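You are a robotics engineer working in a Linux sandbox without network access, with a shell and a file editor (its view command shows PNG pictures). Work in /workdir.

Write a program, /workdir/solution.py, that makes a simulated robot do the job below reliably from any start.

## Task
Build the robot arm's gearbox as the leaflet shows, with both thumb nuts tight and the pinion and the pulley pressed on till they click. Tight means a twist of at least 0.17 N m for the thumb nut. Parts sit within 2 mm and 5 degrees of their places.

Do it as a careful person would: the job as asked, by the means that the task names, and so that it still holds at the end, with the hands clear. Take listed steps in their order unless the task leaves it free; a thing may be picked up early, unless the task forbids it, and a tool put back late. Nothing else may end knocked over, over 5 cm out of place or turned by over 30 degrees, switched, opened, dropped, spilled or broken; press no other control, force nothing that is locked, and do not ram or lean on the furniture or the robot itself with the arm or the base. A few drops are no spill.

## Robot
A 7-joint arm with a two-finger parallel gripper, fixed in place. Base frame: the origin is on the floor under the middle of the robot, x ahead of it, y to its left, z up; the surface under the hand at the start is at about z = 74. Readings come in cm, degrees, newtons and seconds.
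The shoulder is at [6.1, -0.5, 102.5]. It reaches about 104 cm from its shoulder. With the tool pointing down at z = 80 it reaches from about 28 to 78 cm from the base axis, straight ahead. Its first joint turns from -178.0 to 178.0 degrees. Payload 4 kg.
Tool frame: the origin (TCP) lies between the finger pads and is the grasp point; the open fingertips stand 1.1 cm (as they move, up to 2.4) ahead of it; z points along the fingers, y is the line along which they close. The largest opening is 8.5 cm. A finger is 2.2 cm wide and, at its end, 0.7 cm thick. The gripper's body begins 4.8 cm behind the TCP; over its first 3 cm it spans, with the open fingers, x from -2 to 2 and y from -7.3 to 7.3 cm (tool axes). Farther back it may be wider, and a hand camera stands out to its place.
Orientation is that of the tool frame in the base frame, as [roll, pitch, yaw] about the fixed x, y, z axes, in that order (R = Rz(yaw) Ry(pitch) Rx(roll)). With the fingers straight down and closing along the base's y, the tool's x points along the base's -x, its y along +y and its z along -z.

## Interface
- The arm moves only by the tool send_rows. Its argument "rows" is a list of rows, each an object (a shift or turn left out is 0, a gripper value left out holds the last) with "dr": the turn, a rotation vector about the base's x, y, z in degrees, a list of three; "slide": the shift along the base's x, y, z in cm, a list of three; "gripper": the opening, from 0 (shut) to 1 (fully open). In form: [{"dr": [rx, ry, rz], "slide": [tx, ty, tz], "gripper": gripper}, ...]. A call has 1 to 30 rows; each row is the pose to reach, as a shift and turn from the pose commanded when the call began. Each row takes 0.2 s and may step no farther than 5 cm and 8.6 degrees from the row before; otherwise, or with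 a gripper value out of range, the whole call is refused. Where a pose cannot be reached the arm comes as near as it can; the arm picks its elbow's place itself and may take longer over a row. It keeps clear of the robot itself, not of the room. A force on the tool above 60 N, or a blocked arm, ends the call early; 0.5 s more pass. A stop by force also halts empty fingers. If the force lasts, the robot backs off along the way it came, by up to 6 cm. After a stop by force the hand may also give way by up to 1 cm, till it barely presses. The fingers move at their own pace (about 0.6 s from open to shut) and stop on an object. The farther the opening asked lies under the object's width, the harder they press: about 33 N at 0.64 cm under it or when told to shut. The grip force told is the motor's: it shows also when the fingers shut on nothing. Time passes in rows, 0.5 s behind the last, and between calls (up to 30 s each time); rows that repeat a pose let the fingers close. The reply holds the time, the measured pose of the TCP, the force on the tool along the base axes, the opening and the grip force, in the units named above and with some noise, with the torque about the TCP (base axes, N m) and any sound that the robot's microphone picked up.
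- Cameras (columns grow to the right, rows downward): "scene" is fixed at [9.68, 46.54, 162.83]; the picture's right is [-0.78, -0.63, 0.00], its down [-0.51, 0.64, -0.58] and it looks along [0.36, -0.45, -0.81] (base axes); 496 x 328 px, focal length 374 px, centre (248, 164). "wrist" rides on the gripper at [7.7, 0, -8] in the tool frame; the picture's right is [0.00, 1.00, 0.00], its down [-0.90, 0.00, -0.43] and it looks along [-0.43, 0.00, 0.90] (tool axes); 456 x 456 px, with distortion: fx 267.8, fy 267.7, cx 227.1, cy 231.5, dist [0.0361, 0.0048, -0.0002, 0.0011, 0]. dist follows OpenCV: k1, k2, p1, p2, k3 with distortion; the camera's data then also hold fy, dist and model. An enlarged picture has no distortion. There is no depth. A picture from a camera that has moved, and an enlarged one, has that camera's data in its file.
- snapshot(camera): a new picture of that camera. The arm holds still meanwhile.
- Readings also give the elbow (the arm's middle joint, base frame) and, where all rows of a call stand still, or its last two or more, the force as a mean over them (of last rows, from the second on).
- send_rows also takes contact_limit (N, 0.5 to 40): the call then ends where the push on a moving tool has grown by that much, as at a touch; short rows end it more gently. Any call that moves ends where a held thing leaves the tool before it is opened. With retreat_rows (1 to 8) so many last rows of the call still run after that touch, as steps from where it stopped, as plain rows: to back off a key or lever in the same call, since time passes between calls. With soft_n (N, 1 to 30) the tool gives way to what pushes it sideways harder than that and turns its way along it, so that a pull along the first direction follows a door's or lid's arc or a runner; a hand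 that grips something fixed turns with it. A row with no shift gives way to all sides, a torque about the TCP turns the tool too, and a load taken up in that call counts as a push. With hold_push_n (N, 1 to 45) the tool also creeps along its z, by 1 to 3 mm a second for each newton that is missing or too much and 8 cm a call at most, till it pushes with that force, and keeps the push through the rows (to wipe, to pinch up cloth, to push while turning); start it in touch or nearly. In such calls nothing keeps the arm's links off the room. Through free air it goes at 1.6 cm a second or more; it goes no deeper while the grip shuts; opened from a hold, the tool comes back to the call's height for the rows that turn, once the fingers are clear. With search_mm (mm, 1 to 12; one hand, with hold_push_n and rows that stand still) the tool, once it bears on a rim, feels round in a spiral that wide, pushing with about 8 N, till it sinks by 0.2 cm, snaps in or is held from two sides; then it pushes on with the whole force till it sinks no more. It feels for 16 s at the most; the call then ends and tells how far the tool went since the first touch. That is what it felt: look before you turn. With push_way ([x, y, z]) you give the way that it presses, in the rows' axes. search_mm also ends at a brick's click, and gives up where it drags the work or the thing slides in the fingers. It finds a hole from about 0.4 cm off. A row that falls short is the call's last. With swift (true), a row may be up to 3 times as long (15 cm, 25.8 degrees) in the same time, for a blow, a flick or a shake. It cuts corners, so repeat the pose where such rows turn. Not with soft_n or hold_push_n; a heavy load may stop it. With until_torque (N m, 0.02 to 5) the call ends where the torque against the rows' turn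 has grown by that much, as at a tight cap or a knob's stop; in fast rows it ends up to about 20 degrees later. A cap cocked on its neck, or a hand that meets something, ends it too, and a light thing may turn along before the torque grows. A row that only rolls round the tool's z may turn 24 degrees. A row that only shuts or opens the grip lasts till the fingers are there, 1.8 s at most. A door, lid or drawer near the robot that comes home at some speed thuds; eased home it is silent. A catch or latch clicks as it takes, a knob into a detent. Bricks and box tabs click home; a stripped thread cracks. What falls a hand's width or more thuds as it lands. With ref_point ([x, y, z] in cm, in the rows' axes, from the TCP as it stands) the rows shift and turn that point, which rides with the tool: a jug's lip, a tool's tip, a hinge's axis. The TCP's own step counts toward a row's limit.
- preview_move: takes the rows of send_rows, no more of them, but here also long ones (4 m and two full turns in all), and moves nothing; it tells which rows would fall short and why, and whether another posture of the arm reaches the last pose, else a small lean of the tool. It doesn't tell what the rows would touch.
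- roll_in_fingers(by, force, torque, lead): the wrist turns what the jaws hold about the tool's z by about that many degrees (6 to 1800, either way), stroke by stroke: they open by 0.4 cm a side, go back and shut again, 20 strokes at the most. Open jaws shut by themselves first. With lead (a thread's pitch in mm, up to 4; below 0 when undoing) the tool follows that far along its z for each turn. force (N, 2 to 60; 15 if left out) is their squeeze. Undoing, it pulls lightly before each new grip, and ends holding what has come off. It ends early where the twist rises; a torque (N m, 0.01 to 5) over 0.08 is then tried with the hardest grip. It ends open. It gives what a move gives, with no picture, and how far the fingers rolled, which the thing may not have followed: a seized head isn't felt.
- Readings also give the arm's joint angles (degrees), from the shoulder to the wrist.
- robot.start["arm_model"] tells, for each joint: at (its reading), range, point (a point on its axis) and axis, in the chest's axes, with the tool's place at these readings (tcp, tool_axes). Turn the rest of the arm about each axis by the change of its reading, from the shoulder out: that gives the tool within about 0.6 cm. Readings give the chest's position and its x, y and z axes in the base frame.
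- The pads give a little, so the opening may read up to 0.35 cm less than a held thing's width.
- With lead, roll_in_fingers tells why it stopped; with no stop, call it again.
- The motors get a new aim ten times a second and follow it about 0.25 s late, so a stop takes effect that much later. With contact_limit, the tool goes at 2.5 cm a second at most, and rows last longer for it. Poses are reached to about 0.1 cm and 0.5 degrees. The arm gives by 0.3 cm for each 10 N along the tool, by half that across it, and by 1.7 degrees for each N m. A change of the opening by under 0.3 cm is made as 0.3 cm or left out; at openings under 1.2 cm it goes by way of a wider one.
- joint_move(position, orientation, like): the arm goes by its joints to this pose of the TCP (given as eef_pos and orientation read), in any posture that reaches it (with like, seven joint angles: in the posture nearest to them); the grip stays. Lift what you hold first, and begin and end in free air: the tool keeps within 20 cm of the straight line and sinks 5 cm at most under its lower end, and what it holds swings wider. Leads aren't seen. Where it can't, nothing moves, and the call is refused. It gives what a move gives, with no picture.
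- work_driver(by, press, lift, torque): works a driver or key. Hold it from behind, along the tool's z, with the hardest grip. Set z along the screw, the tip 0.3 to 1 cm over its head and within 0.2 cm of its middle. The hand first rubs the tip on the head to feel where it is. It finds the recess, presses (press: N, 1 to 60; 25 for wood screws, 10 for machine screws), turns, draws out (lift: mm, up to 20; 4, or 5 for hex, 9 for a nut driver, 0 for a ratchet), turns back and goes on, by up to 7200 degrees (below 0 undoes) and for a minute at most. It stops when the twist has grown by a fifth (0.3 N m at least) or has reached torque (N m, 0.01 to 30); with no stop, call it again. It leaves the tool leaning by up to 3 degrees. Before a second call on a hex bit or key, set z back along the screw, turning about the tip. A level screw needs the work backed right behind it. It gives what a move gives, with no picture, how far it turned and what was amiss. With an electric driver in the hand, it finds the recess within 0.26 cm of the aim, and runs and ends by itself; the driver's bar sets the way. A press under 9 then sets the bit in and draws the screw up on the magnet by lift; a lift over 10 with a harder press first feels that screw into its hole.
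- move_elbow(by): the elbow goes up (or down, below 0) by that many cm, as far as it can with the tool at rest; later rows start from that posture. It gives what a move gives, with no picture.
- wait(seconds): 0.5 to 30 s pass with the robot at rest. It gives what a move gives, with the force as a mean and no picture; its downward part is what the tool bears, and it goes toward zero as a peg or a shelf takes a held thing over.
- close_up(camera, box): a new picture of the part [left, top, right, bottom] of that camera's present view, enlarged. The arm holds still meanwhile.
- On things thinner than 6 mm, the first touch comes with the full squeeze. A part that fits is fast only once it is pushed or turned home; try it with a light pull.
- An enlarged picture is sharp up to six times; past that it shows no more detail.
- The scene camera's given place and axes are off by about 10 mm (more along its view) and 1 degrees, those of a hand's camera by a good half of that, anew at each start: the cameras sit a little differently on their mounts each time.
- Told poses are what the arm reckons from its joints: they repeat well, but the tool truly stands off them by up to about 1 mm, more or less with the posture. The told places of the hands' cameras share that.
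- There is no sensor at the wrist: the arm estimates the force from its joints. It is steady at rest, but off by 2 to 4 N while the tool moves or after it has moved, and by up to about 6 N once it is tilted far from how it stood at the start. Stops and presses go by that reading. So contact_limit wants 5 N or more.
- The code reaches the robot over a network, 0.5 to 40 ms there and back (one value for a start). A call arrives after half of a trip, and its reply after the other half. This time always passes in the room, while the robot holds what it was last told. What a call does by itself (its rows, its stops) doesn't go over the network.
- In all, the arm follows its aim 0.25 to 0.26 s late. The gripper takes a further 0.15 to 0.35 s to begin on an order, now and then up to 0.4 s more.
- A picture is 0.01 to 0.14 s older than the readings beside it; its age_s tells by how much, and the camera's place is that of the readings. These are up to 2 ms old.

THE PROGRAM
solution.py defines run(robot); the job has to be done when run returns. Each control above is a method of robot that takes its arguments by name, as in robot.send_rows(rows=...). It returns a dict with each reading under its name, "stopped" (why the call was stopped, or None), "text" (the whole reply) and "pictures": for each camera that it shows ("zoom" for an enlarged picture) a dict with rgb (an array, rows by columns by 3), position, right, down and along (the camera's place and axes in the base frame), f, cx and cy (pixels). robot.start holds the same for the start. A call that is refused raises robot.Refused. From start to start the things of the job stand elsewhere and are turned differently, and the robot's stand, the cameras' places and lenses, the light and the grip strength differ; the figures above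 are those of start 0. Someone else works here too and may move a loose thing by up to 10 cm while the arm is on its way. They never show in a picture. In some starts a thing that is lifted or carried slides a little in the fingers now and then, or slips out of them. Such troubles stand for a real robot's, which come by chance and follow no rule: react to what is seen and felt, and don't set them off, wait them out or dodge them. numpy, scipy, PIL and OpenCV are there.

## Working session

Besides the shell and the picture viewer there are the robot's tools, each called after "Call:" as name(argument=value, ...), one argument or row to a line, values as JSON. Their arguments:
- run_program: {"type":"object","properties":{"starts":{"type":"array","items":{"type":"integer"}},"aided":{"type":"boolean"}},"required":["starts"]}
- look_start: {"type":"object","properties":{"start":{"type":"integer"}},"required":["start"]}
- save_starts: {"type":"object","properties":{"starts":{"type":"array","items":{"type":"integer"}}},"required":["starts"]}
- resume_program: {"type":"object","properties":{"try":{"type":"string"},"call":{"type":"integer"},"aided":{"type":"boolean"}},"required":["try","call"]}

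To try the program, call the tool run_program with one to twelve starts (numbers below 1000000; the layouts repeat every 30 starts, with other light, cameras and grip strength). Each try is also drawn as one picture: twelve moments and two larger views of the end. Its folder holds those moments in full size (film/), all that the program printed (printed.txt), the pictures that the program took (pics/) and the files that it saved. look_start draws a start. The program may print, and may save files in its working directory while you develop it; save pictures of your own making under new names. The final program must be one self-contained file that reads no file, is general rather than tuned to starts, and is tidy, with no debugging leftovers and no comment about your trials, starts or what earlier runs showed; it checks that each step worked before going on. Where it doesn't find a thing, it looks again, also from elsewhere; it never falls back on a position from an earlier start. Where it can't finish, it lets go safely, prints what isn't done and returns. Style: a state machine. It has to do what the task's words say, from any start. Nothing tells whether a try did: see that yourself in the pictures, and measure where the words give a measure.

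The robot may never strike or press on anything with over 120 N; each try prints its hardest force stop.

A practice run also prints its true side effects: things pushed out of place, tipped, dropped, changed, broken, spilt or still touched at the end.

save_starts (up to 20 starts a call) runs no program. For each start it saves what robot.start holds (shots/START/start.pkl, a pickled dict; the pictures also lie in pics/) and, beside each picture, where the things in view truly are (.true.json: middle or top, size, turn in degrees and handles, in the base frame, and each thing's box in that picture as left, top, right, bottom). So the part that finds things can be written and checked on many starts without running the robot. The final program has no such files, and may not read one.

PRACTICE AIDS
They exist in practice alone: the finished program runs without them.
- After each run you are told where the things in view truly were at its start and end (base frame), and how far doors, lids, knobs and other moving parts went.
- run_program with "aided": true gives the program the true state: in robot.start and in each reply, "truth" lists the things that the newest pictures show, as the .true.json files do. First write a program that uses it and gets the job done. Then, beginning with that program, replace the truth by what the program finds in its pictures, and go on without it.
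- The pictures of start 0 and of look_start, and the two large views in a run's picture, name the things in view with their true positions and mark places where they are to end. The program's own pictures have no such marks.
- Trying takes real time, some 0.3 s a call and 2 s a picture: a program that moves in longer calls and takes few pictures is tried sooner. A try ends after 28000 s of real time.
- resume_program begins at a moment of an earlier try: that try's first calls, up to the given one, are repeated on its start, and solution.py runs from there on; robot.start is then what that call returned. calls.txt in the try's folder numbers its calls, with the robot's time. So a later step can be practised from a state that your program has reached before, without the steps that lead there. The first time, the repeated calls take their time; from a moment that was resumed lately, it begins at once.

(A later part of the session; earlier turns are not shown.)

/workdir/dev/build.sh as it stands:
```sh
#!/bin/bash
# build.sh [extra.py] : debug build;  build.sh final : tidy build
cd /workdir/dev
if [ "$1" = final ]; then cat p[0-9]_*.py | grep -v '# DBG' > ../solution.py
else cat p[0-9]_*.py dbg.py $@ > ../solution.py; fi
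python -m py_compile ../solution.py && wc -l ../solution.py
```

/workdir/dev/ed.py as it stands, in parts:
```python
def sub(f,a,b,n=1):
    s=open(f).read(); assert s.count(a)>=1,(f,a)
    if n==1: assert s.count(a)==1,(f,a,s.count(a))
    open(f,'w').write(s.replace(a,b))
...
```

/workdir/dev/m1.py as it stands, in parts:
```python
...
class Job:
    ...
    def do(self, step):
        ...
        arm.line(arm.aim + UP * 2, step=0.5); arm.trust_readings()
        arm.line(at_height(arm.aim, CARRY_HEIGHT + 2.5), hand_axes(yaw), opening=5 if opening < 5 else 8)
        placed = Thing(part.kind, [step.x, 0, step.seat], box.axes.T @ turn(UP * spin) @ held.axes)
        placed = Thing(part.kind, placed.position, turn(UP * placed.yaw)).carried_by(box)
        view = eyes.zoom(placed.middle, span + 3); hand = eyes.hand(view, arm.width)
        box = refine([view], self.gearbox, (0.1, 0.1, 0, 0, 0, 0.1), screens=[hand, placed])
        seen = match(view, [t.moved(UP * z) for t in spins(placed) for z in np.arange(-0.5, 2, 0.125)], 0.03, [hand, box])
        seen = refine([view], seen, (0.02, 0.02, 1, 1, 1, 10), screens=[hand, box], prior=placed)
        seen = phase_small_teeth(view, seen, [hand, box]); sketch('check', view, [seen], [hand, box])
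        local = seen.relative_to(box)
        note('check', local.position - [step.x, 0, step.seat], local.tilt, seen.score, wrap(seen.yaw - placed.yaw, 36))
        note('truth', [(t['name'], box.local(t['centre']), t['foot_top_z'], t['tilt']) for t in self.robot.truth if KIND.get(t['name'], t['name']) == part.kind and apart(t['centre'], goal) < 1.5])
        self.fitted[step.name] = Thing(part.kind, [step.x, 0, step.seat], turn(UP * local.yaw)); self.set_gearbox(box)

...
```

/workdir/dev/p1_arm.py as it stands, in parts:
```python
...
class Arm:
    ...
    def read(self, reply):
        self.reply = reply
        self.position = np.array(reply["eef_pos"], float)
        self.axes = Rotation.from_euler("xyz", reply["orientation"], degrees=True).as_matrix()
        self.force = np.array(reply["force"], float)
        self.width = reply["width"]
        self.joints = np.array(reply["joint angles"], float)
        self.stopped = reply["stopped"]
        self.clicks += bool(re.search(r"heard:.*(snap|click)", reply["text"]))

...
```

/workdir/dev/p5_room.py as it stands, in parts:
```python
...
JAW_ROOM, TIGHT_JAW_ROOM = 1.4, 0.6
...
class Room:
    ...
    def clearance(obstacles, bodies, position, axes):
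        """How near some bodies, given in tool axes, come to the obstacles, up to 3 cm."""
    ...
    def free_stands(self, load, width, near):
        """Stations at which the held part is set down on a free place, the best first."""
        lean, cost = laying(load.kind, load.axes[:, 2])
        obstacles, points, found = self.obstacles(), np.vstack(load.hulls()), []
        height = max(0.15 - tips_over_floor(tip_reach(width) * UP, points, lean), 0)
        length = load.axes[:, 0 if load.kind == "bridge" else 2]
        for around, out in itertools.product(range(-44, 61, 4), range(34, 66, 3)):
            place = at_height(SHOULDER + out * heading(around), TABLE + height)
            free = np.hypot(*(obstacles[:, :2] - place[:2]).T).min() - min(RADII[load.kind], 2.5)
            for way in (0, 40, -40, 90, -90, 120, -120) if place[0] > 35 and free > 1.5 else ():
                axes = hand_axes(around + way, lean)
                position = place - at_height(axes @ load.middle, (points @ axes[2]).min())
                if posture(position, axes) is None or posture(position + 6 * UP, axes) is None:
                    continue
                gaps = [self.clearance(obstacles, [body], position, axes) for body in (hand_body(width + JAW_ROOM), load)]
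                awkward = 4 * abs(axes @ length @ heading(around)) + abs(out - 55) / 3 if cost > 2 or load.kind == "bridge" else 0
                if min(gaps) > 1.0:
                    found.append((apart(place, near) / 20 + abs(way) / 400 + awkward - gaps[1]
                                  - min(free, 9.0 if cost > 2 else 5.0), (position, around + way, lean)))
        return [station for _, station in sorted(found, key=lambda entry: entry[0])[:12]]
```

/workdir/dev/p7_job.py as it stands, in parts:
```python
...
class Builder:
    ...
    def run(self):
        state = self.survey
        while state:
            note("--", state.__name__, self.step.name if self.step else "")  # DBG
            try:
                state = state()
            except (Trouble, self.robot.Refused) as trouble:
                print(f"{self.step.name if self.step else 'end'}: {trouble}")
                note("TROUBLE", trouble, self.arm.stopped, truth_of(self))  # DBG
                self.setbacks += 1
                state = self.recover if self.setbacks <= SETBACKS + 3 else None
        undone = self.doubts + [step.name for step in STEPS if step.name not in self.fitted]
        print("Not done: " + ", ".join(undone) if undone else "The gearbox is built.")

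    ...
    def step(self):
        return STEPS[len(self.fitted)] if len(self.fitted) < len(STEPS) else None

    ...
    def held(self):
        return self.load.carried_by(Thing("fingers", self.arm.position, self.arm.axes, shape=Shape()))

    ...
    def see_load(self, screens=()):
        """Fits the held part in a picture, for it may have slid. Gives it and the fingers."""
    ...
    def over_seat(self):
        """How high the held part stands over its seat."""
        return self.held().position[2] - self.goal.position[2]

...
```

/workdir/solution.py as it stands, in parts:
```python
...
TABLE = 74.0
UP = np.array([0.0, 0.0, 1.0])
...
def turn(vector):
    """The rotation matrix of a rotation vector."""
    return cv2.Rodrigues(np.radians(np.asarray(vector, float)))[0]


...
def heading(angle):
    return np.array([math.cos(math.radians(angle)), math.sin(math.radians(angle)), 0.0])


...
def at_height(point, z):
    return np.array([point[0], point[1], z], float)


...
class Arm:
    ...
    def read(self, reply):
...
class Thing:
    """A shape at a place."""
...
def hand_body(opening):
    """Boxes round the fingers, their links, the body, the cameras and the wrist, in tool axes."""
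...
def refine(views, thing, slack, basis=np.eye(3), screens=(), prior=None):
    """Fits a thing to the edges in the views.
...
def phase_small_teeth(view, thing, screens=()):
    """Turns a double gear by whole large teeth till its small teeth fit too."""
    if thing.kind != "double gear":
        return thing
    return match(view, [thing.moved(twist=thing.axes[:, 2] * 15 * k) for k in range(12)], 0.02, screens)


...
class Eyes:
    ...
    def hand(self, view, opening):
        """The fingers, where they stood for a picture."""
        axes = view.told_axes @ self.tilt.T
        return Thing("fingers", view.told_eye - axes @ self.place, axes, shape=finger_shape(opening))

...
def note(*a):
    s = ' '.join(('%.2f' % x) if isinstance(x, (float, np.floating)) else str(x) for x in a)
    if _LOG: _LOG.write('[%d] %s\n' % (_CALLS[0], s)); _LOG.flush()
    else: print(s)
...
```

```bash
cd /workdir/dev; sed -n 321,640p p7_job.py; cat dbg.py
```

```text
        """Looks for the step's part where it went missing, and then all over the table."""
        room, near, self.missed_at, examined = self.room, self.missed_at, None, []
        for point, seeming in self.suspects(near):
            if not seeming and any(np.linalg.norm(point - other) < 2.0 for other in examined):
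                continue
            examined.append(point)
            part = self.examine(point, seeming)
            if part:
                room.forget(seeming, *[thing for thing in room.having("unknown")
                                       if apart(thing.position, part.middle) < part.shape.ball[1] + 1.5])
                room.things.append(part)
            if part or seeming:
                return self.fetch
        self.setbacks += 4
        raise Trouble(f"the {self.step.kind} is nowhere to be seen")

    def shove(self):
        """Drags a part that the fingers cannot get round to a freer place, with their tips on its top."""
        arm, part = self.arm, self.part
        self.room.forget(part)
        self.missed_at = part.middle
        for (position, yaw, lean), shift in self.room.shoves(part):
            if self.reach((position, yaw, lean), 0, 2.0):
                note("shove", position, yaw, lean, shift)  # DBG
                if arm.line(position + 0.6 * UP, hand_axes(yaw, lean), step=0.4, contact_limit=10):
                    arm.line(position - 0.5 * UP, step=0.15, contact_limit=6)
                    arm.line(arm.aim - 0.2 * UP)
                    arm.line(arm.aim + shift, step=0.3, contact_limit=12)
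                    self.missed_at = part.middle + shift
                arm.rise(2.5)
                break
        raise Trouble(f"the fingers could not get round the {part.kind}")

    def pick(self):
        arm, part = self.arm, self.part
        grasp = self.approach(part, part.top - part.floor + 0.7 - (0 if part.toppled else GRIPS[part.kind][0]))
        if not grasp:
            return self.shove
        position, yaw, lean = grasp.station
        note("grasp", grasp, "laying", laying(part.kind, part.axes[:, 2] @ hand_axes(yaw, lean)), arm.joints)  # DBG
        self.room.forget(part)
        self.missed_at = part.middle
        if not arm.line(position, hand_axes(yaw, lean), step=0.4, contact_limit=10):
            raise Trouble(f"the fingers met something at the {part.kind}")
        arm.grip(0)
        if abs(arm.width - grasp.width) > (0.3 if part.toppled else 0.2):
            raise Trouble(f"the fingers missed the {part.kind}")
        view = self.eyes.zoom(part.middle, self.span + 1)
        hand = self.eyes.hand(view, arm.width)
        screens = [hand, *self.room.having("rack")]
        held = part.moved(-hand.axes[:, 1] * hand.local(part.middle)[1])
        held = refine([view], match(view, spins(held), 0.15, screens), FIRM_GRIP, hand_axes(yaw), screens)
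        sketch("grip", view, [held], screens)  # DBG
        self.load, self.width, self.missed_at = held.relative_to(hand), arm.width, None
        note("grip", arm.width, self.load.position, held.score)  # DBG
        if not arm.rise(3.0 if part.floor < TABLE + 1 else max(CARRY_HEIGHT - part.floor, 3.0)):
            raise Trouble(f"the {part.kind} did not come up")
        return self.set_down if part.toppled else self.aim

    def set_down(self):
        """Puts the held part down on a free place, upright if the hand can lean that far, for a better grip."""
        arm, room = self.arm, self.room
        position, yaw, lean = self.go(room.free_stands(self.load, self.width, arm.position), height=2.0)
        if self.held().tilt < 3 and abs(lean) < 30:
            self.see_load()
            position, yaw, lean = self.go(room.free_stands(self.load, self.width, self.held().position), height=2.0)
        arm.line(position + 0.6 * UP, hand_axes(yaw, lean), step=0.5, contact_limit=10)
        arm.line(position - 0.3 * UP, step=0.1, contact_limit=6)
        part = self.held().foot_down()
        note("laid", part.middle, part.floor - TABLE, part.tilt, "lean", lean, arm.position - position, bool(arm.stopped), arm.joints)  # DBG
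        self.let_go()
        if part.tilt < 3:
            room.things.append(Thing(part.kind, at_height(part.position, TABLE), turn(UP * part.yaw)))
        else:
            self.missed_at = part.middle
        self.setbacks += 1
        return self.withdraw if self.setbacks > SETBACKS else self.fetch if part.tilt < 3 else self.search

    def let_go(self):
        """Opens the fingers and lifts them over the part."""
        arm = self.arm
        top = self.held().top if self.load else arm.position[2]
        arm.grip(self.width + JAW_ROOM)
        self.load = None
        arm.rise(max(top - arm.position[2] + tip_reach(arm.width), 0) + 1.5, 0.5)

    def aim(self):
        """Carries the part over the gearbox and measures it and its peg from one stand."""
        arm, step = self.arm, self.step
        if not self.fit_to_insert():
            return self.set_down
        yaw, x = self.work_yaw(), step.x
        aside = -heading(yaw) * max(RADII[step.kind] + 0.9 - (CARRY_HEIGHT - TABLE - step.entry) / 2, 0)
        if step.kind == "bridge":
            yaw = self.gearbox.yaw + (0 if self.load.axes[0, 0] > 0 else 180)
            aside, x = 4.2 * heading(yaw + 90), STUDS[1] * np.sign(self.load.axes[0, 0])
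        lean = upright_lean(self.load)
        foot = at_height(self.gearbox.world([step.x, 0, 0]) + aside, CARRY_HEIGHT)
        self.go([(foot - hand_axes(yaw, lean) @ self.load.position, yaw, lean)])
        held, hand = self.see_load()
        if not self.fit_to_insert():
            return self.set_down
        view = self.eyes.zoom(self.gearbox.world([x, 0, step.entry]), 12 if step.kind == "bridge" else 7)
        box = peg = self.see_gearbox(view, [hand, held])
        sketch("peg", view, [box], [hand, held])  # DBG
        if box.score < 0.22 and not self.gearbox_sought:
            return self.find_gearbox
        self.gearbox_sought = False
        if step.peg != "frame":
            expected = self.fitted.get(step.peg) or Thing(step.peg, [x, 0, step.entry])
            others = [thing.carried_by(box) for thing in self.fitted.values() if thing is not expected]
            peg = refine([view], expected.carried_by(box), (0.1, 0.1, 0, 0, 0, 0), screens=[hand, held, *others])
            note("peg", box.local(peg.position) - expected.position, peg.score)  # DBG
        self.set_gearbox(box)
        spin = 0.0
        if step.meshes:
            mate = self.fitted[step.meshes].yaw / TOOTH_PITCH["pinion"]
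            spin = wrap(box.yaw + 180 + (0.5 - mate) * TOOTH_PITCH[step.kind] - held.yaw, TOOTH_PITCH[step.kind])
        elif step.kind == "bridge":
            spin = wrap(box.yaw - held.yaw)
        self.goal = Thing(step.kind, at_height(peg.position, box.position[2] + step.seat) + arm.position - hand.position,
                          turn(UP * (held.yaw + spin)))
        return self.insert

    def find_gearbox(self):
        """Finds the gearbox anew after it has been moved."""
        views = [self.look_from(lookout) for lookout in LOOKOUTS[:3]]
        box = find_flat(views, self.gearbox, PLATE, self.room.having("leaflet"))
        if box.score > 0.25:
            self.set_gearbox(box.moved([0, 0, self.gearbox.position[2] - box.position[2]]))
        self.gearbox_sought = True
        raise Trouble("the gearbox was not where it had been")

    def insert(self):
        """Lowers the part by touch, feeling for the hole or the teeth's gaps where it bears."""
        arm, step, goal = self.arm, self.step, self.goal
        yaw, lean = arm.yaw + wrap(goal.yaw - self.held().yaw), upright_lean(self.load)
        axes, offset = hand_axes(yaw, lean if abs(lean) > 1.5 else 0.0), np.zeros(3)
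        for height in (CARRY_HEIGHT - goal.position[2], step.entry - step.seat + 1.0, step.entry - step.seat + 0.4):
            foot = goal.position + height * UP
            if not arm.line(foot - axes @ self.load.position + offset, axes, step=1.0, contact_limit=12):
                raise Trouble(f"the {step.kind} met something on its way down")
            offset += 0.6 * at_height(foot - self.held().position, 0)
        self.clicks = arm.clicks
        for attempt, twist in enumerate((0, 5, -10, 13, -16)):
            overrun = 0.3 if step.slide == 0 or step.kind == "thumb nut" else 0.0
            arm.line(arm.aim - (self.over_seat() - step.slide + overrun) * UP, step=0.15, contact_limit=6)
            note("insert", self.held().position - goal.position, arm.force, bool(arm.stopped))  # DBG
            if not self.holding():
                raise Trouble(f"the {step.kind} slipped out")
            if self.over_seat() < (0.4 if step.pressed else step.slide + (0.15 if step.meshes or attempt == 0 else 0.3)):
                break
            if step.meshes and self.over_seat() < 1.6 and not step.pressed:
                arm.line(arm.aim + 0.2 * UP, turn(UP * (twist or 2)) @ arm.aim_axes)
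            elif attempt < 2:
                arm.push(10, search_mm=3)
                tell("search", arm); note("   ", self.held().position - goal.position)  # DBG
                if self.over_seat() < step.slide + 0.3:
                    break
        if self.over_seat() > (0.6 if step.pressed else step.slide + 0.3):
            self.see_load([self.gearbox])
        if self.over_seat() > (0.6 if step.pressed else step.slide + 0.3):
            raise Trouble(f"the {step.kind} does not go home")
        self.placed = Thing(step.kind, self.gearbox.world([step.x, 0, step.seat]), turn(UP * self.held().yaw))
        self.fast, self.fastenings = False, 0
        if step.kind == "thumb nut":
            arm.grip(self.width + JAW_ROOM)
            self.load = None
        else:
            self.let_go()
        return self.fasten

    def fasten(self):
        """Makes the placed part fast if it is to be, and notes it if that fails again and again."""
        step = self.step
        self.fast |= self.arm.clicks > self.clicks if step.pressed else step.kind != "thumb nut"
        if self.fast:
            return self.check
        if self.fastenings == 3:
            self.doubts.append(f"making the {step.name} fast")
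            return self.check
        self.fastenings += 1
        return self.press if step.pressed else self.tighten

    def press(self):
        """Presses the part with the shut fingertips till it clicks."""
        arm, top = self.arm, self.goal.position + (HEIGHTS[self.step.kind] + tip_reach(0)) * UP
        if apart(arm.position, top) > 1.0:
            self.go([(top, self.work_yaw(), 0)], height=4.0)
        arm.line(top + 1.5 * UP, hand_axes(arm.yaw))
        arm.grip(0)
        arm.line(arm.aim - 2.0 * UP, step=0.15, contact_limit=6)
        for force in (25, 35, 45):
            if arm.clicks == self.clicks:
                arm.push(force, 14)
                tell("press", arm); note("   ", arm.position - top)  # DBG
        for _ in range(2):
            if arm.clicks == self.clicks:
                arm.follow([(arm.aim - 0.15 * UP, arm.aim_axes)] * 4)
                tell("press more", arm)  # DBG
        arm.rise(3.5, 0.5)
        if arm.clicks == self.clicks:
            raise Trouble(f"the {self.step.kind} does not click")
        return self.fasten

    def tighten(self):
        """Runs the nut down its thread till the twist is reached, and gives it a last firm turn."""
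        arm, (tips, width) = self.arm, GRIPS["thumb nut"]
        seated = self.goal.position + (tips + tip_reach(width)) * UP
        if np.linalg.norm(arm.position - seated) > 1.5:
            self.go([(seated, self.work_yaw(), 0)], width + JAW_ROOM, 2.5)
            arm.line(seated + 0.3 * UP, step=0.3, contact_limit=10)
        for _ in range(6):
            arm.line(at_height(seated, max(arm.position[2], seated[2])), hand_axes(arm.yaw))
            arm.read(self.robot.roll_in_fingers(by=1800, force=15, torque=NUT_TORQUE, lead=1.0))
            arm.trust_readings()
            tell("roll", arm); note("   ", arm.position - seated)  # DBG
            self.fast = "torque" in (arm.stopped or "")
            if self.fast:
                arm.line(at_height(arm.position, seated[2]), hand_axes(arm.yaw + LAST_TURN))
                arm.grip(0)
                self.fast = abs(arm.width - width) < 0.2
                arm.follow([(arm.aim, turn(-UP * angle) @ arm.aim_axes) for angle in range(1, LAST_TURN + 1)])
                tell("last turn", arm)  # DBG
                break
        self.let_go()
        if not self.fast:
            raise Trouble("the thumb nut does not get tight")
        return self.fasten

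    def see_placed(self, aside):
        """The placed part, fitted in a picture from one side, and the gearbox in that picture."""
        step, yaw = self.step, self.work_yaw()
        self.go([(at_height(self.placed.position, CARRY_HEIGHT + 2.5) + side * heading(yaw + 90), yaw, 0)
                 for side in (aside, -aside, 0)], FULL_OPENING)
        view = self.eyes.zoom(self.placed.middle, self.span + 3)
        hand = self.eyes.hand(view, self.arm.width)
        box = self.see_gearbox(view, [hand, self.placed])
        placed, fits = Thing(step.kind, box.world([step.x, 0, step.seat]), self.placed.axes), []
        for heights in ([0.0], np.arange(0.25, 2, 0.125)):
            seen = match(view, [guess.moved(UP * z) for guess in spins(placed) for z in heights], 0.03, [hand, box])
            fits.append(refine([view], seen, (0.02, 0.02, 1, 1, 1, 10), screens=[hand, box],
                               prior=placed.moved(twist=UP * wrap(seen.yaw - placed.yaw))))
        note("fits", [(round(t.position[2] - placed.position[2], 2), round(t.score, 2)) for t in fits])  # DBG
        seen = fits[int(fits[1].score > 1.25 * fits[0].score)]
        seen = refine([view], phase_small_teeth(view, seen, [hand, box]), (0.01, 0.01, 0.01, 0, 0, 2), screens=[hand, box])
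        sketch("check", view, [seen], [hand, box])  # DBG
        return seen, box

    def check(self):
        """Looks whether the part sits at home, from a second side if the first leaves doubt."""
        step = self.step
        for aside in (3.5, -3.5):
            seen, box = self.see_placed(aside)
            there, proud = edge_likeness(seen) > 0.55, seen.position[2] - box.position[2] - step.seat
            note("check", proud, seen.tilt, seen.score, edge_likeness(seen), truth_of(self))  # DBG
            if there and proud < 0.35:
                self.fitted[step.name] = Thing(step.kind, [step.x, 0, step.seat], turn(UP * (seen.yaw - box.yaw)))
                self.set_gearbox(box)
                self.placed, self.setbacks = None, 0
                return self.fetch if self.step else self.withdraw
        self.placed = None
        if not there:
            self.missed_at = seen.position
            raise Trouble(f"the {step.kind} is not at its place")
        self.room.things.append(seen)
        raise Trouble(f"the {step.kind} stands proud")

    def recover(self):
        """Gets the hand into free air and takes the step up again."""
        arm = self.arm
        arm.trust_readings()
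        if self.gearbox is None:
            return self.survey if self.setbacks <= 3 else None
        if self.load is not None and not self.holding():
            self.missed_at, self.load = arm.position, None
        if self.setbacks % 5 == 0:
            self.room.forget(*self.room.having("unknown"))
        if self.load is None and arm.reply["finger_force"] > 5:
            arm.grip(arm.width + JAW_ROOM)
        low = self.held().floor if self.load else arm.position[2] - tip_reach(arm.width)
        if low < CARRY_HEIGHT - 1:
            arm.rise(CARRY_HEIGHT - low if apart(arm.position, SHOULDER) < 64 else 3.0)
        if arm.twisted:
            around = azimuth(arm.position)
            arm.line(at_height(SHOULDER + 46 * heading(around), TABLE + 38))
            arm.unfold(at_height(SHOULDER + 46 * heading(around), TABLE + 38), around, 10)
        if not self.step or self.setbacks > SETBACKS:
            return self.set_down if self.load else self.withdraw
        if self.load or self.placed:
            return self.aim if self.load else self.fasten
        return self.fetch if self.missed_at is None else self.search

    def withdraw(self):
        around = azimuth(self.arm.position)
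        self.go([(at_height(SHOULDER + 40 * heading(around), TABLE + 34), around, 0)])


def run(robot):
    robot = Spy(robot)  # DBG
    try: return Builder(robot).run()  # DBG
    except Exception: return note(traceback.format_exc()), print('CRASH')  # DBG
    Builder(robot).run()


# ---- DBG
import os, time, traceback
np.set_printoptions(precision=2, suppress=True, linewidth=200)
_LOG = open('log.txt', 'w') if not globals().get('OFFLINE') else None
_CALLS = [0]
TRUTH = {}
def note(*a):
    s = ' '.join(('%.2f' % x) if isinstance(x, (float, np.floating)) else str(x) for x in a)
    if _LOG: _LOG.write('[%d] %s\n' % (_CALLS[0], s)); _LOG.flush()
    else: print(s)
def sketch(tag, view, things, screens=()):
    if not _LOG: return
    im = np.clip(255 * (view.rgb / 255.) ** 0.8, 0, 255).astype(np.uint8).copy()
    for t in things:
        if t is None: continue
        for u in view.project(t.edges(view.eye, screens)[0]):
            if abs(u).max() < 3000: cv2.circle(im, (int(round(u[0])), int(round(u[1]))), 1, (255, 0, 255), -1)
    cv2.imwrite('s%03d_%s.jpg' % (_CALLS[0], tag.replace(' ', '_')), im[:, :, ::-1])
class Spy:
    def __init__(self, robot):
        self._r = robot; self.start = robot.start; self.Refused = robot.Refused; self._truth(robot.start)
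        self._f = open('replies.txt', 'w')
    def _truth(self, r):
        self.truth = r.get('truth') or []
        for t in self.truth: TRUTH[(t['name'], tuple(t['centre']))] = t
    def __getattr__(self, name):
        f = getattr(self._r, name)
        def call(**k):
            _CALLS[0] += 1
            r = f(**k); self._truth(r)
            short = {a: (b if a != 'rows' else (len(b), {c: np.round(d, 2).tolist() for c, d in b[-1].items()})) for a, b in k.items()}
            lines = [l for l in r['text'].split('\n') if not l.startswith(('chest', 'elbow'))]
            self._f.write('[%d] %s %s\n    %s\n' % (_CALLS[0], name, short, ' | '.join(lines))); self._f.flush()
            return r
        return call
KIND = {'motor pinion': 'pinion', 'steel axle': 'axle', 'ball bearing': 'bearing', 'belt pulley': 'pulley', 'gearbox frame': 'frame', 'gearbox bridge': 'bridge', 'axle rack': 'rack'}
def tell(tag, arm):
    t = arm.reply['text']; extra = [l for l in t.split('\n') if not l.startswith(('clock','eef','orient','force','mean','moment','width','finger_f','joint','elbow','chest'))]
    note(tag, arm.position, 'F', arm.force, 'M', arm.reply['moment'], 'w', arm.width, extra)
def truth_of(job):
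    if not job.step: return ''
    out = []
    for t in job.robot.truth:
        if KIND.get(t['name'], t['name']) == job.step.kind:
            c = np.array(t['centre'])
            out.append((t['centre'], t['tilt']) + ((job.gearbox.local(c).round(1).tolist(),) if job.gearbox is not None and apart(c, job.gearbox.position) < 13 else ()))
    return 'T ' + str(out)
```

```bash
cd /workdir; ls pics | head -80; ls start0 start0/pics; ls shots | head -30; ls runs | head -40
```

```text
a.png
b.png
leaf.png
scenes.png
wrists.png
start0:
pics

start0/pics:
000_scene.json
000_scene.png
000_wrist.json
000_wrist.png
0
1
10
11
12
13
14
15
16
17
18
19
2
3
4
5
6
7
8
9
002_start1
003_start0
004_start0
005_start0
006_start0
007_start15
008_start10
008_start15
008_start17
008_start4
008_start8
008_start9
009_start0
010_start0
011_start0
012_start0
013_start0
014_start15
014_start2
014_start4
015_start1
015_start15
015_start2
015_start3
015_start4
015_start5
015_start6
015_start7
016_start11
016_start13
016_start17
016_start9
017_start10
017_start12
017_start8
018_start1
018_start11
018_start15
018_start17
018_start19
```

View /workdir/start0/pics/000_scene.png

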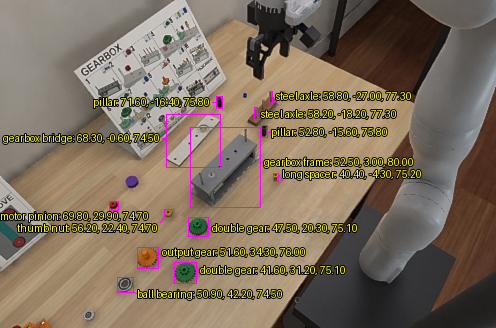

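View /workdir/pics/leaf.png

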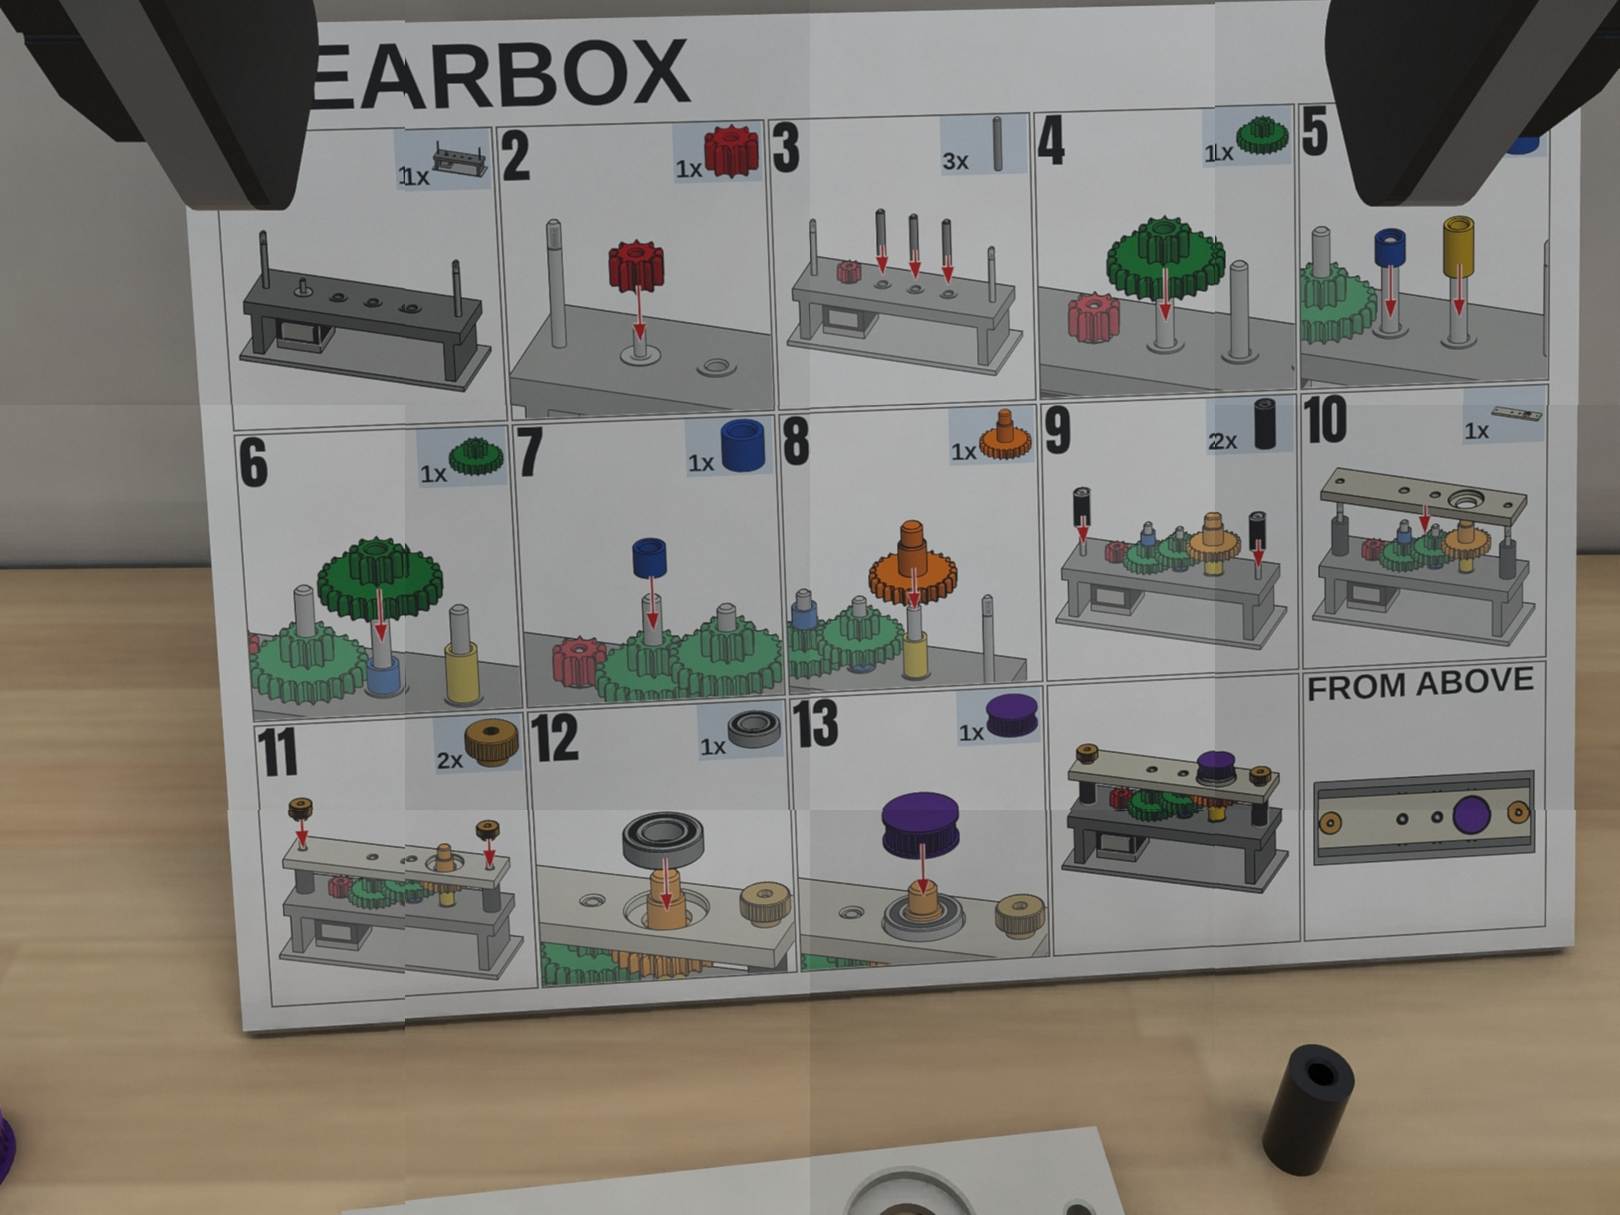

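```bash
cd /workdir/dev; cat ed.py; cp -r /workdir/dev/bak1 /tmp/bak1_old 2>/dev/null; mkdir -p bak2; cp p[0-9]_*.py dbg.py bak2/; ./build.sh final; awk 'length>120 {print FILENAME": "FNR": "length": "$0}' p[0-9]_*.py | grep -v '# DBG'; cat > /tmp/unused.py <<'E'
import ast,re,sys
src=open('/workdir/solution.py').read(); t=ast.parse(src)
names=set()
for n in ast.walk(t):
    if isinstance(n,(ast.FunctionDef,ast.ClassDef)): names.add(n.name)
    if isinstance(n,ast.Name) and isinstance(n.ctx,ast.Store): names.add(n.id)
    if isinstance(n,ast.Attribute) and isinstance(n.ctx,ast.Store): names.add(n.attr)
    if isinstance(n,ast.alias): names.add(n.asname or n.name)
    if isinstance(n,ast.arg): names.add(n.arg)
for n in sorted(names):
    if len(re.findall(r'\b'+re.escape(n)+r'\b',src))<2: print('once',n)
for f in ast.walk(t):
    if isinstance(f,ast.FunctionDef):
        st={n.id for n in ast.walk(f) if isinstance(n,ast.Name) and isinstance(n.ctx,ast.Store)}|{a.arg for a in f.args.args}
        ld={n.id for n in ast.walk(f) if isinstance(n,ast.Name) and isinstance(n.ctx,ast.Load)}
        for n in st-ld-{'_','self'}: print('unused local',f.name,n)
attrs={n.attr for n in ast.walk(t) if isinstance(n,ast.Attribute) and isinstance(n.ctx,ast.Store)}
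lattrs={n.attr for n in ast.walk(t) if isinstance(n,ast.Attribute) and isinstance(n.ctx,ast.Load)}
print('attrs never read',attrs-lattrs)
import builtins
defined=names|set(dir(builtins))
print('undefined',{n.id for n in ast.walk(t) if isinstance(n,ast.Name)}-defined-{h.name for h in ast.walk(t) if isinstance(h,ast.ExceptHandler)})
E
python /tmp/unused.py
```

```text
def sub(f,a,b,n=1):
    s=open(f).read(); assert s.count(a)>=1,(f,a)
    if n==1: assert s.count(a)==1,(f,a,s.count(a))
    open(f,'w').write(s.replace(a,b))
def between(f,a,b,new):
    s=open(f).read(); assert s.count(a)==1,(f,a,s.count(a)); i=s.index(a); j=s.index(b,i) if b else len(s)
    open(f,'w').write(s[:i]+new+s[j:])
2016 ../solution.py
p5_room.py: 43: 125:     costs = np.where(tilts <= basin, 0.6 * tilts / basin, 2 + np.minimum(np.abs(tilts - 90) / 20, 1.5)) + np.abs(leans) / 150
p5_room.py: 220: 122:                 gaps = [self.clearance(obstacles, [body], position, axes) for body in (hand_body(width + JAW_ROOM), load)]
p5_room.py: 221: 130:                 awkward = 4 * abs(axes @ length @ heading(around)) + abs(out - 55) / 3 if cost > 2 or load.kind == "bridge" else 0
p6_survey.py: 71: 121:         found.append(Thing(thing.kind, at_height(corner[:2] + (spot - origin) / scale, TABLE), spin, score, thing.shape))
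p7_job.py: 441: 121:         self.goal = Thing(step.kind, at_height(peg.position, box.position[2] + step.seat) + arm.position - hand.position,
p7_job.py: 471: 121:             if self.over_seat() < (0.4 if step.pressed else step.slide + (0.15 if step.meshes or attempt == 0 else 0.3)):
p7_job.py: 566: 123:         seen = refine([view], phase_small_teeth(view, seen, [hand, box]), (0.01, 0.01, 0.01, 0, 0, 2), screens=[hand, box])
once __post_init__
attrs never read {'force'}
undefined set()
```

```bash
cd /workdir/dev; cat > /tmp/e.py <<'E'
exec(open('ed.py').read())
sub('p1_arm.py','        self.force = np.array(reply["force"], float)\n','        self.force = np.array(reply["force"], float)  # DBG\n')
sub('p5_room.py','''    costs = np.where(tilts <= basin, 0.6 * tilts / basin, 2 + np.minimum(np.abs(tilts - 90) / 20, 1.5)) + np.abs(leans) / 150
''','''    costs = np.where(tilts <= basin, 0.6 * tilts / basin, 2 + np.minimum(np.abs(tilts - 90) / 20, 1.5))
    costs += np.abs(leans) / 150
''')
sub('p5_room.py','''                gaps = [self.clearance(obstacles, [body], position, axes) for body in (hand_body(width + JAW_ROOM), load)]
                awkward = 4 * abs(axes @ length @ heading(around)) + abs(out - 55) / 3 if cost > 2 or load.kind == "bridge" else 0
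''','''                gaps = [self.clearance(obstacles, [body], position, axes) for body in bodies]
                awkward = lying * (4 * abs(axes @ length @ heading(around)) + abs(out - 55) / 3)
''')
sub('p5_room.py','''        length = load.axes[:, 0 if load.kind == "bridge" else 2]
''','''        length, lying = load.axes[:, 0 if load.kind == "bridge" else 2], cost > 2 or load.kind == "bridge"
        bodies = hand_body(width + JAW_ROOM), load
''')
sub('p6_survey.py','''        found.append(Thing(thing.kind, at_height(corner[:2] + (spot - origin) / scale, TABLE), spin, score, thing.shape))
''','''        place = at_height(corner[:2] + (spot - origin) / scale, TABLE)
        found.append(Thing(thing.kind, place, spin, score, thing.shape))
''')
sub('p6_survey.py','''else None



# ---------------------------------------------------------------- parts that have fallen''','''else None


# ---------------------------------------------------------------- parts that have fallen''')
sub('p7_job.py','''        self.goal = Thing(step.kind, at_height(peg.position, box.position[2] + step.seat) + arm.position - hand.position,
                          turn(UP * (held.yaw + spin)))
''','''        seat = at_height(peg.position, box.position[2] + step.seat) + arm.position - hand.position
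        self.goal = Thing(step.kind, seat, turn(UP * (held.yaw + spin)))
''')
sub('p7_job.py','''            if self.over_seat() < (0.4 if step.pressed else step.slide + (0.15 if step.meshes or attempt == 0 else 0.3)):
''','''            near = 0.4 if step.pressed else step.slide + (0.15 if step.meshes or attempt == 0 else 0.3)
            if self.over_seat() < near:
''')
sub('p7_job.py','''        if self.over_seat() > (0.6 if step.pressed else step.slide + 0.3):
            self.see_load([self.gearbox])
        if self.over_seat() > (0.6 if step.pressed else step.slide + 0.3):
''','''        most = 0.6 if step.pressed else step.slide + 0.3
        if self.over_seat() > most:
            self.see_load([self.gearbox])
        if self.over_seat() > most:
''')
sub('p7_job.py','''        seen = refine([view], phase_small_teeth(view, seen, [hand, box]), (0.01, 0.01, 0.01, 0, 0, 2), screens=[hand, box])
''','''        seen = phase_small_teeth(view, seen, [hand, box])
        seen = refine([view], seen, (0.01, 0.01, 0.01, 0, 0, 2), screens=[hand, box])
''')
sub('p7_job.py','''            except (Trouble, self.robot.Refused) as trouble:
''','''            except (Trouble, self.robot.Refused, ValueError, cv2.error) as trouble:
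                if not isinstance(trouble, Trouble): note("EXCEPTION", traceback.format_exc()); print("EXCEPTION")  # DBG
''')
E
python /tmp/e.py; ./build.sh final; python /tmp/unused.py; awk 'length>120' ../solution.py; grep -n -B2 -A1 '^$' ../solution.py | head -0; python - <<'E'
import re
s=open('/workdir/solution.py').read()
print([s[:m.start()].count('\n') for m in re.finditer(r'\n\n\n\n',s)], repr(s[-80:]))
print([ (i+1,l) for i,l in enumerate(s.split('\n')) if '#' in l and '-----' not in l])
E
./build.sh
```

```text
2020 ../solution.py
once __post_init__
attrs never read set()
undefined set()
[] 'g(around), TABLE + 34), around, 0)])\n\n\ndef run(robot):\n    Builder(robot).run()\n'
[(488, '# Places along the frame, and heights over its foot.'), (956, "# How high the fingertips stand over a standing part's foot, and its width between them."), (962, '# The stretch of a toppled part that is gripped, its width there, and the tilt from which it drops onto its foot.'), (1273, "# Each part's colour (log red over green, log blue over green), and how well its edges fit at best."), (1308, '# The colours of the parts that take a tinge from the table while they stand on it.'), (1438, '    x: float                # its place along the frame'), (1439, '    seat: float             # its height at home'), (1440, '    peg: str                # what it goes onto or into'), (1441, '    entry: float            # its height where it first meets that'), (1442, '    slide: float = 0.0      # the last bit that it slides by itself, where the fingers have no room'), (1443, '    meshes: str = None      # the gear whose small teeth it meets'), (1467, '# Lookouts over the table: azimuth, distance from the shoulder, and lean of the hand.'), (1484, "        self.part = None          # the step's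 part as it stands before it is picked"), (1485, '        self.load = None          # the part in the fingers, in tool axes'), (1486, '        self.goal = None          # where the arm is to bring it'), (1487, '        self.placed = None        # the part on the gearbox, till it is checked'), (1488, '        self.missed_at = None     # where the part was lost'), (1504, '    # ---- helpers'), (1691, '    # ---- states')]
2115 ../solution.py
```

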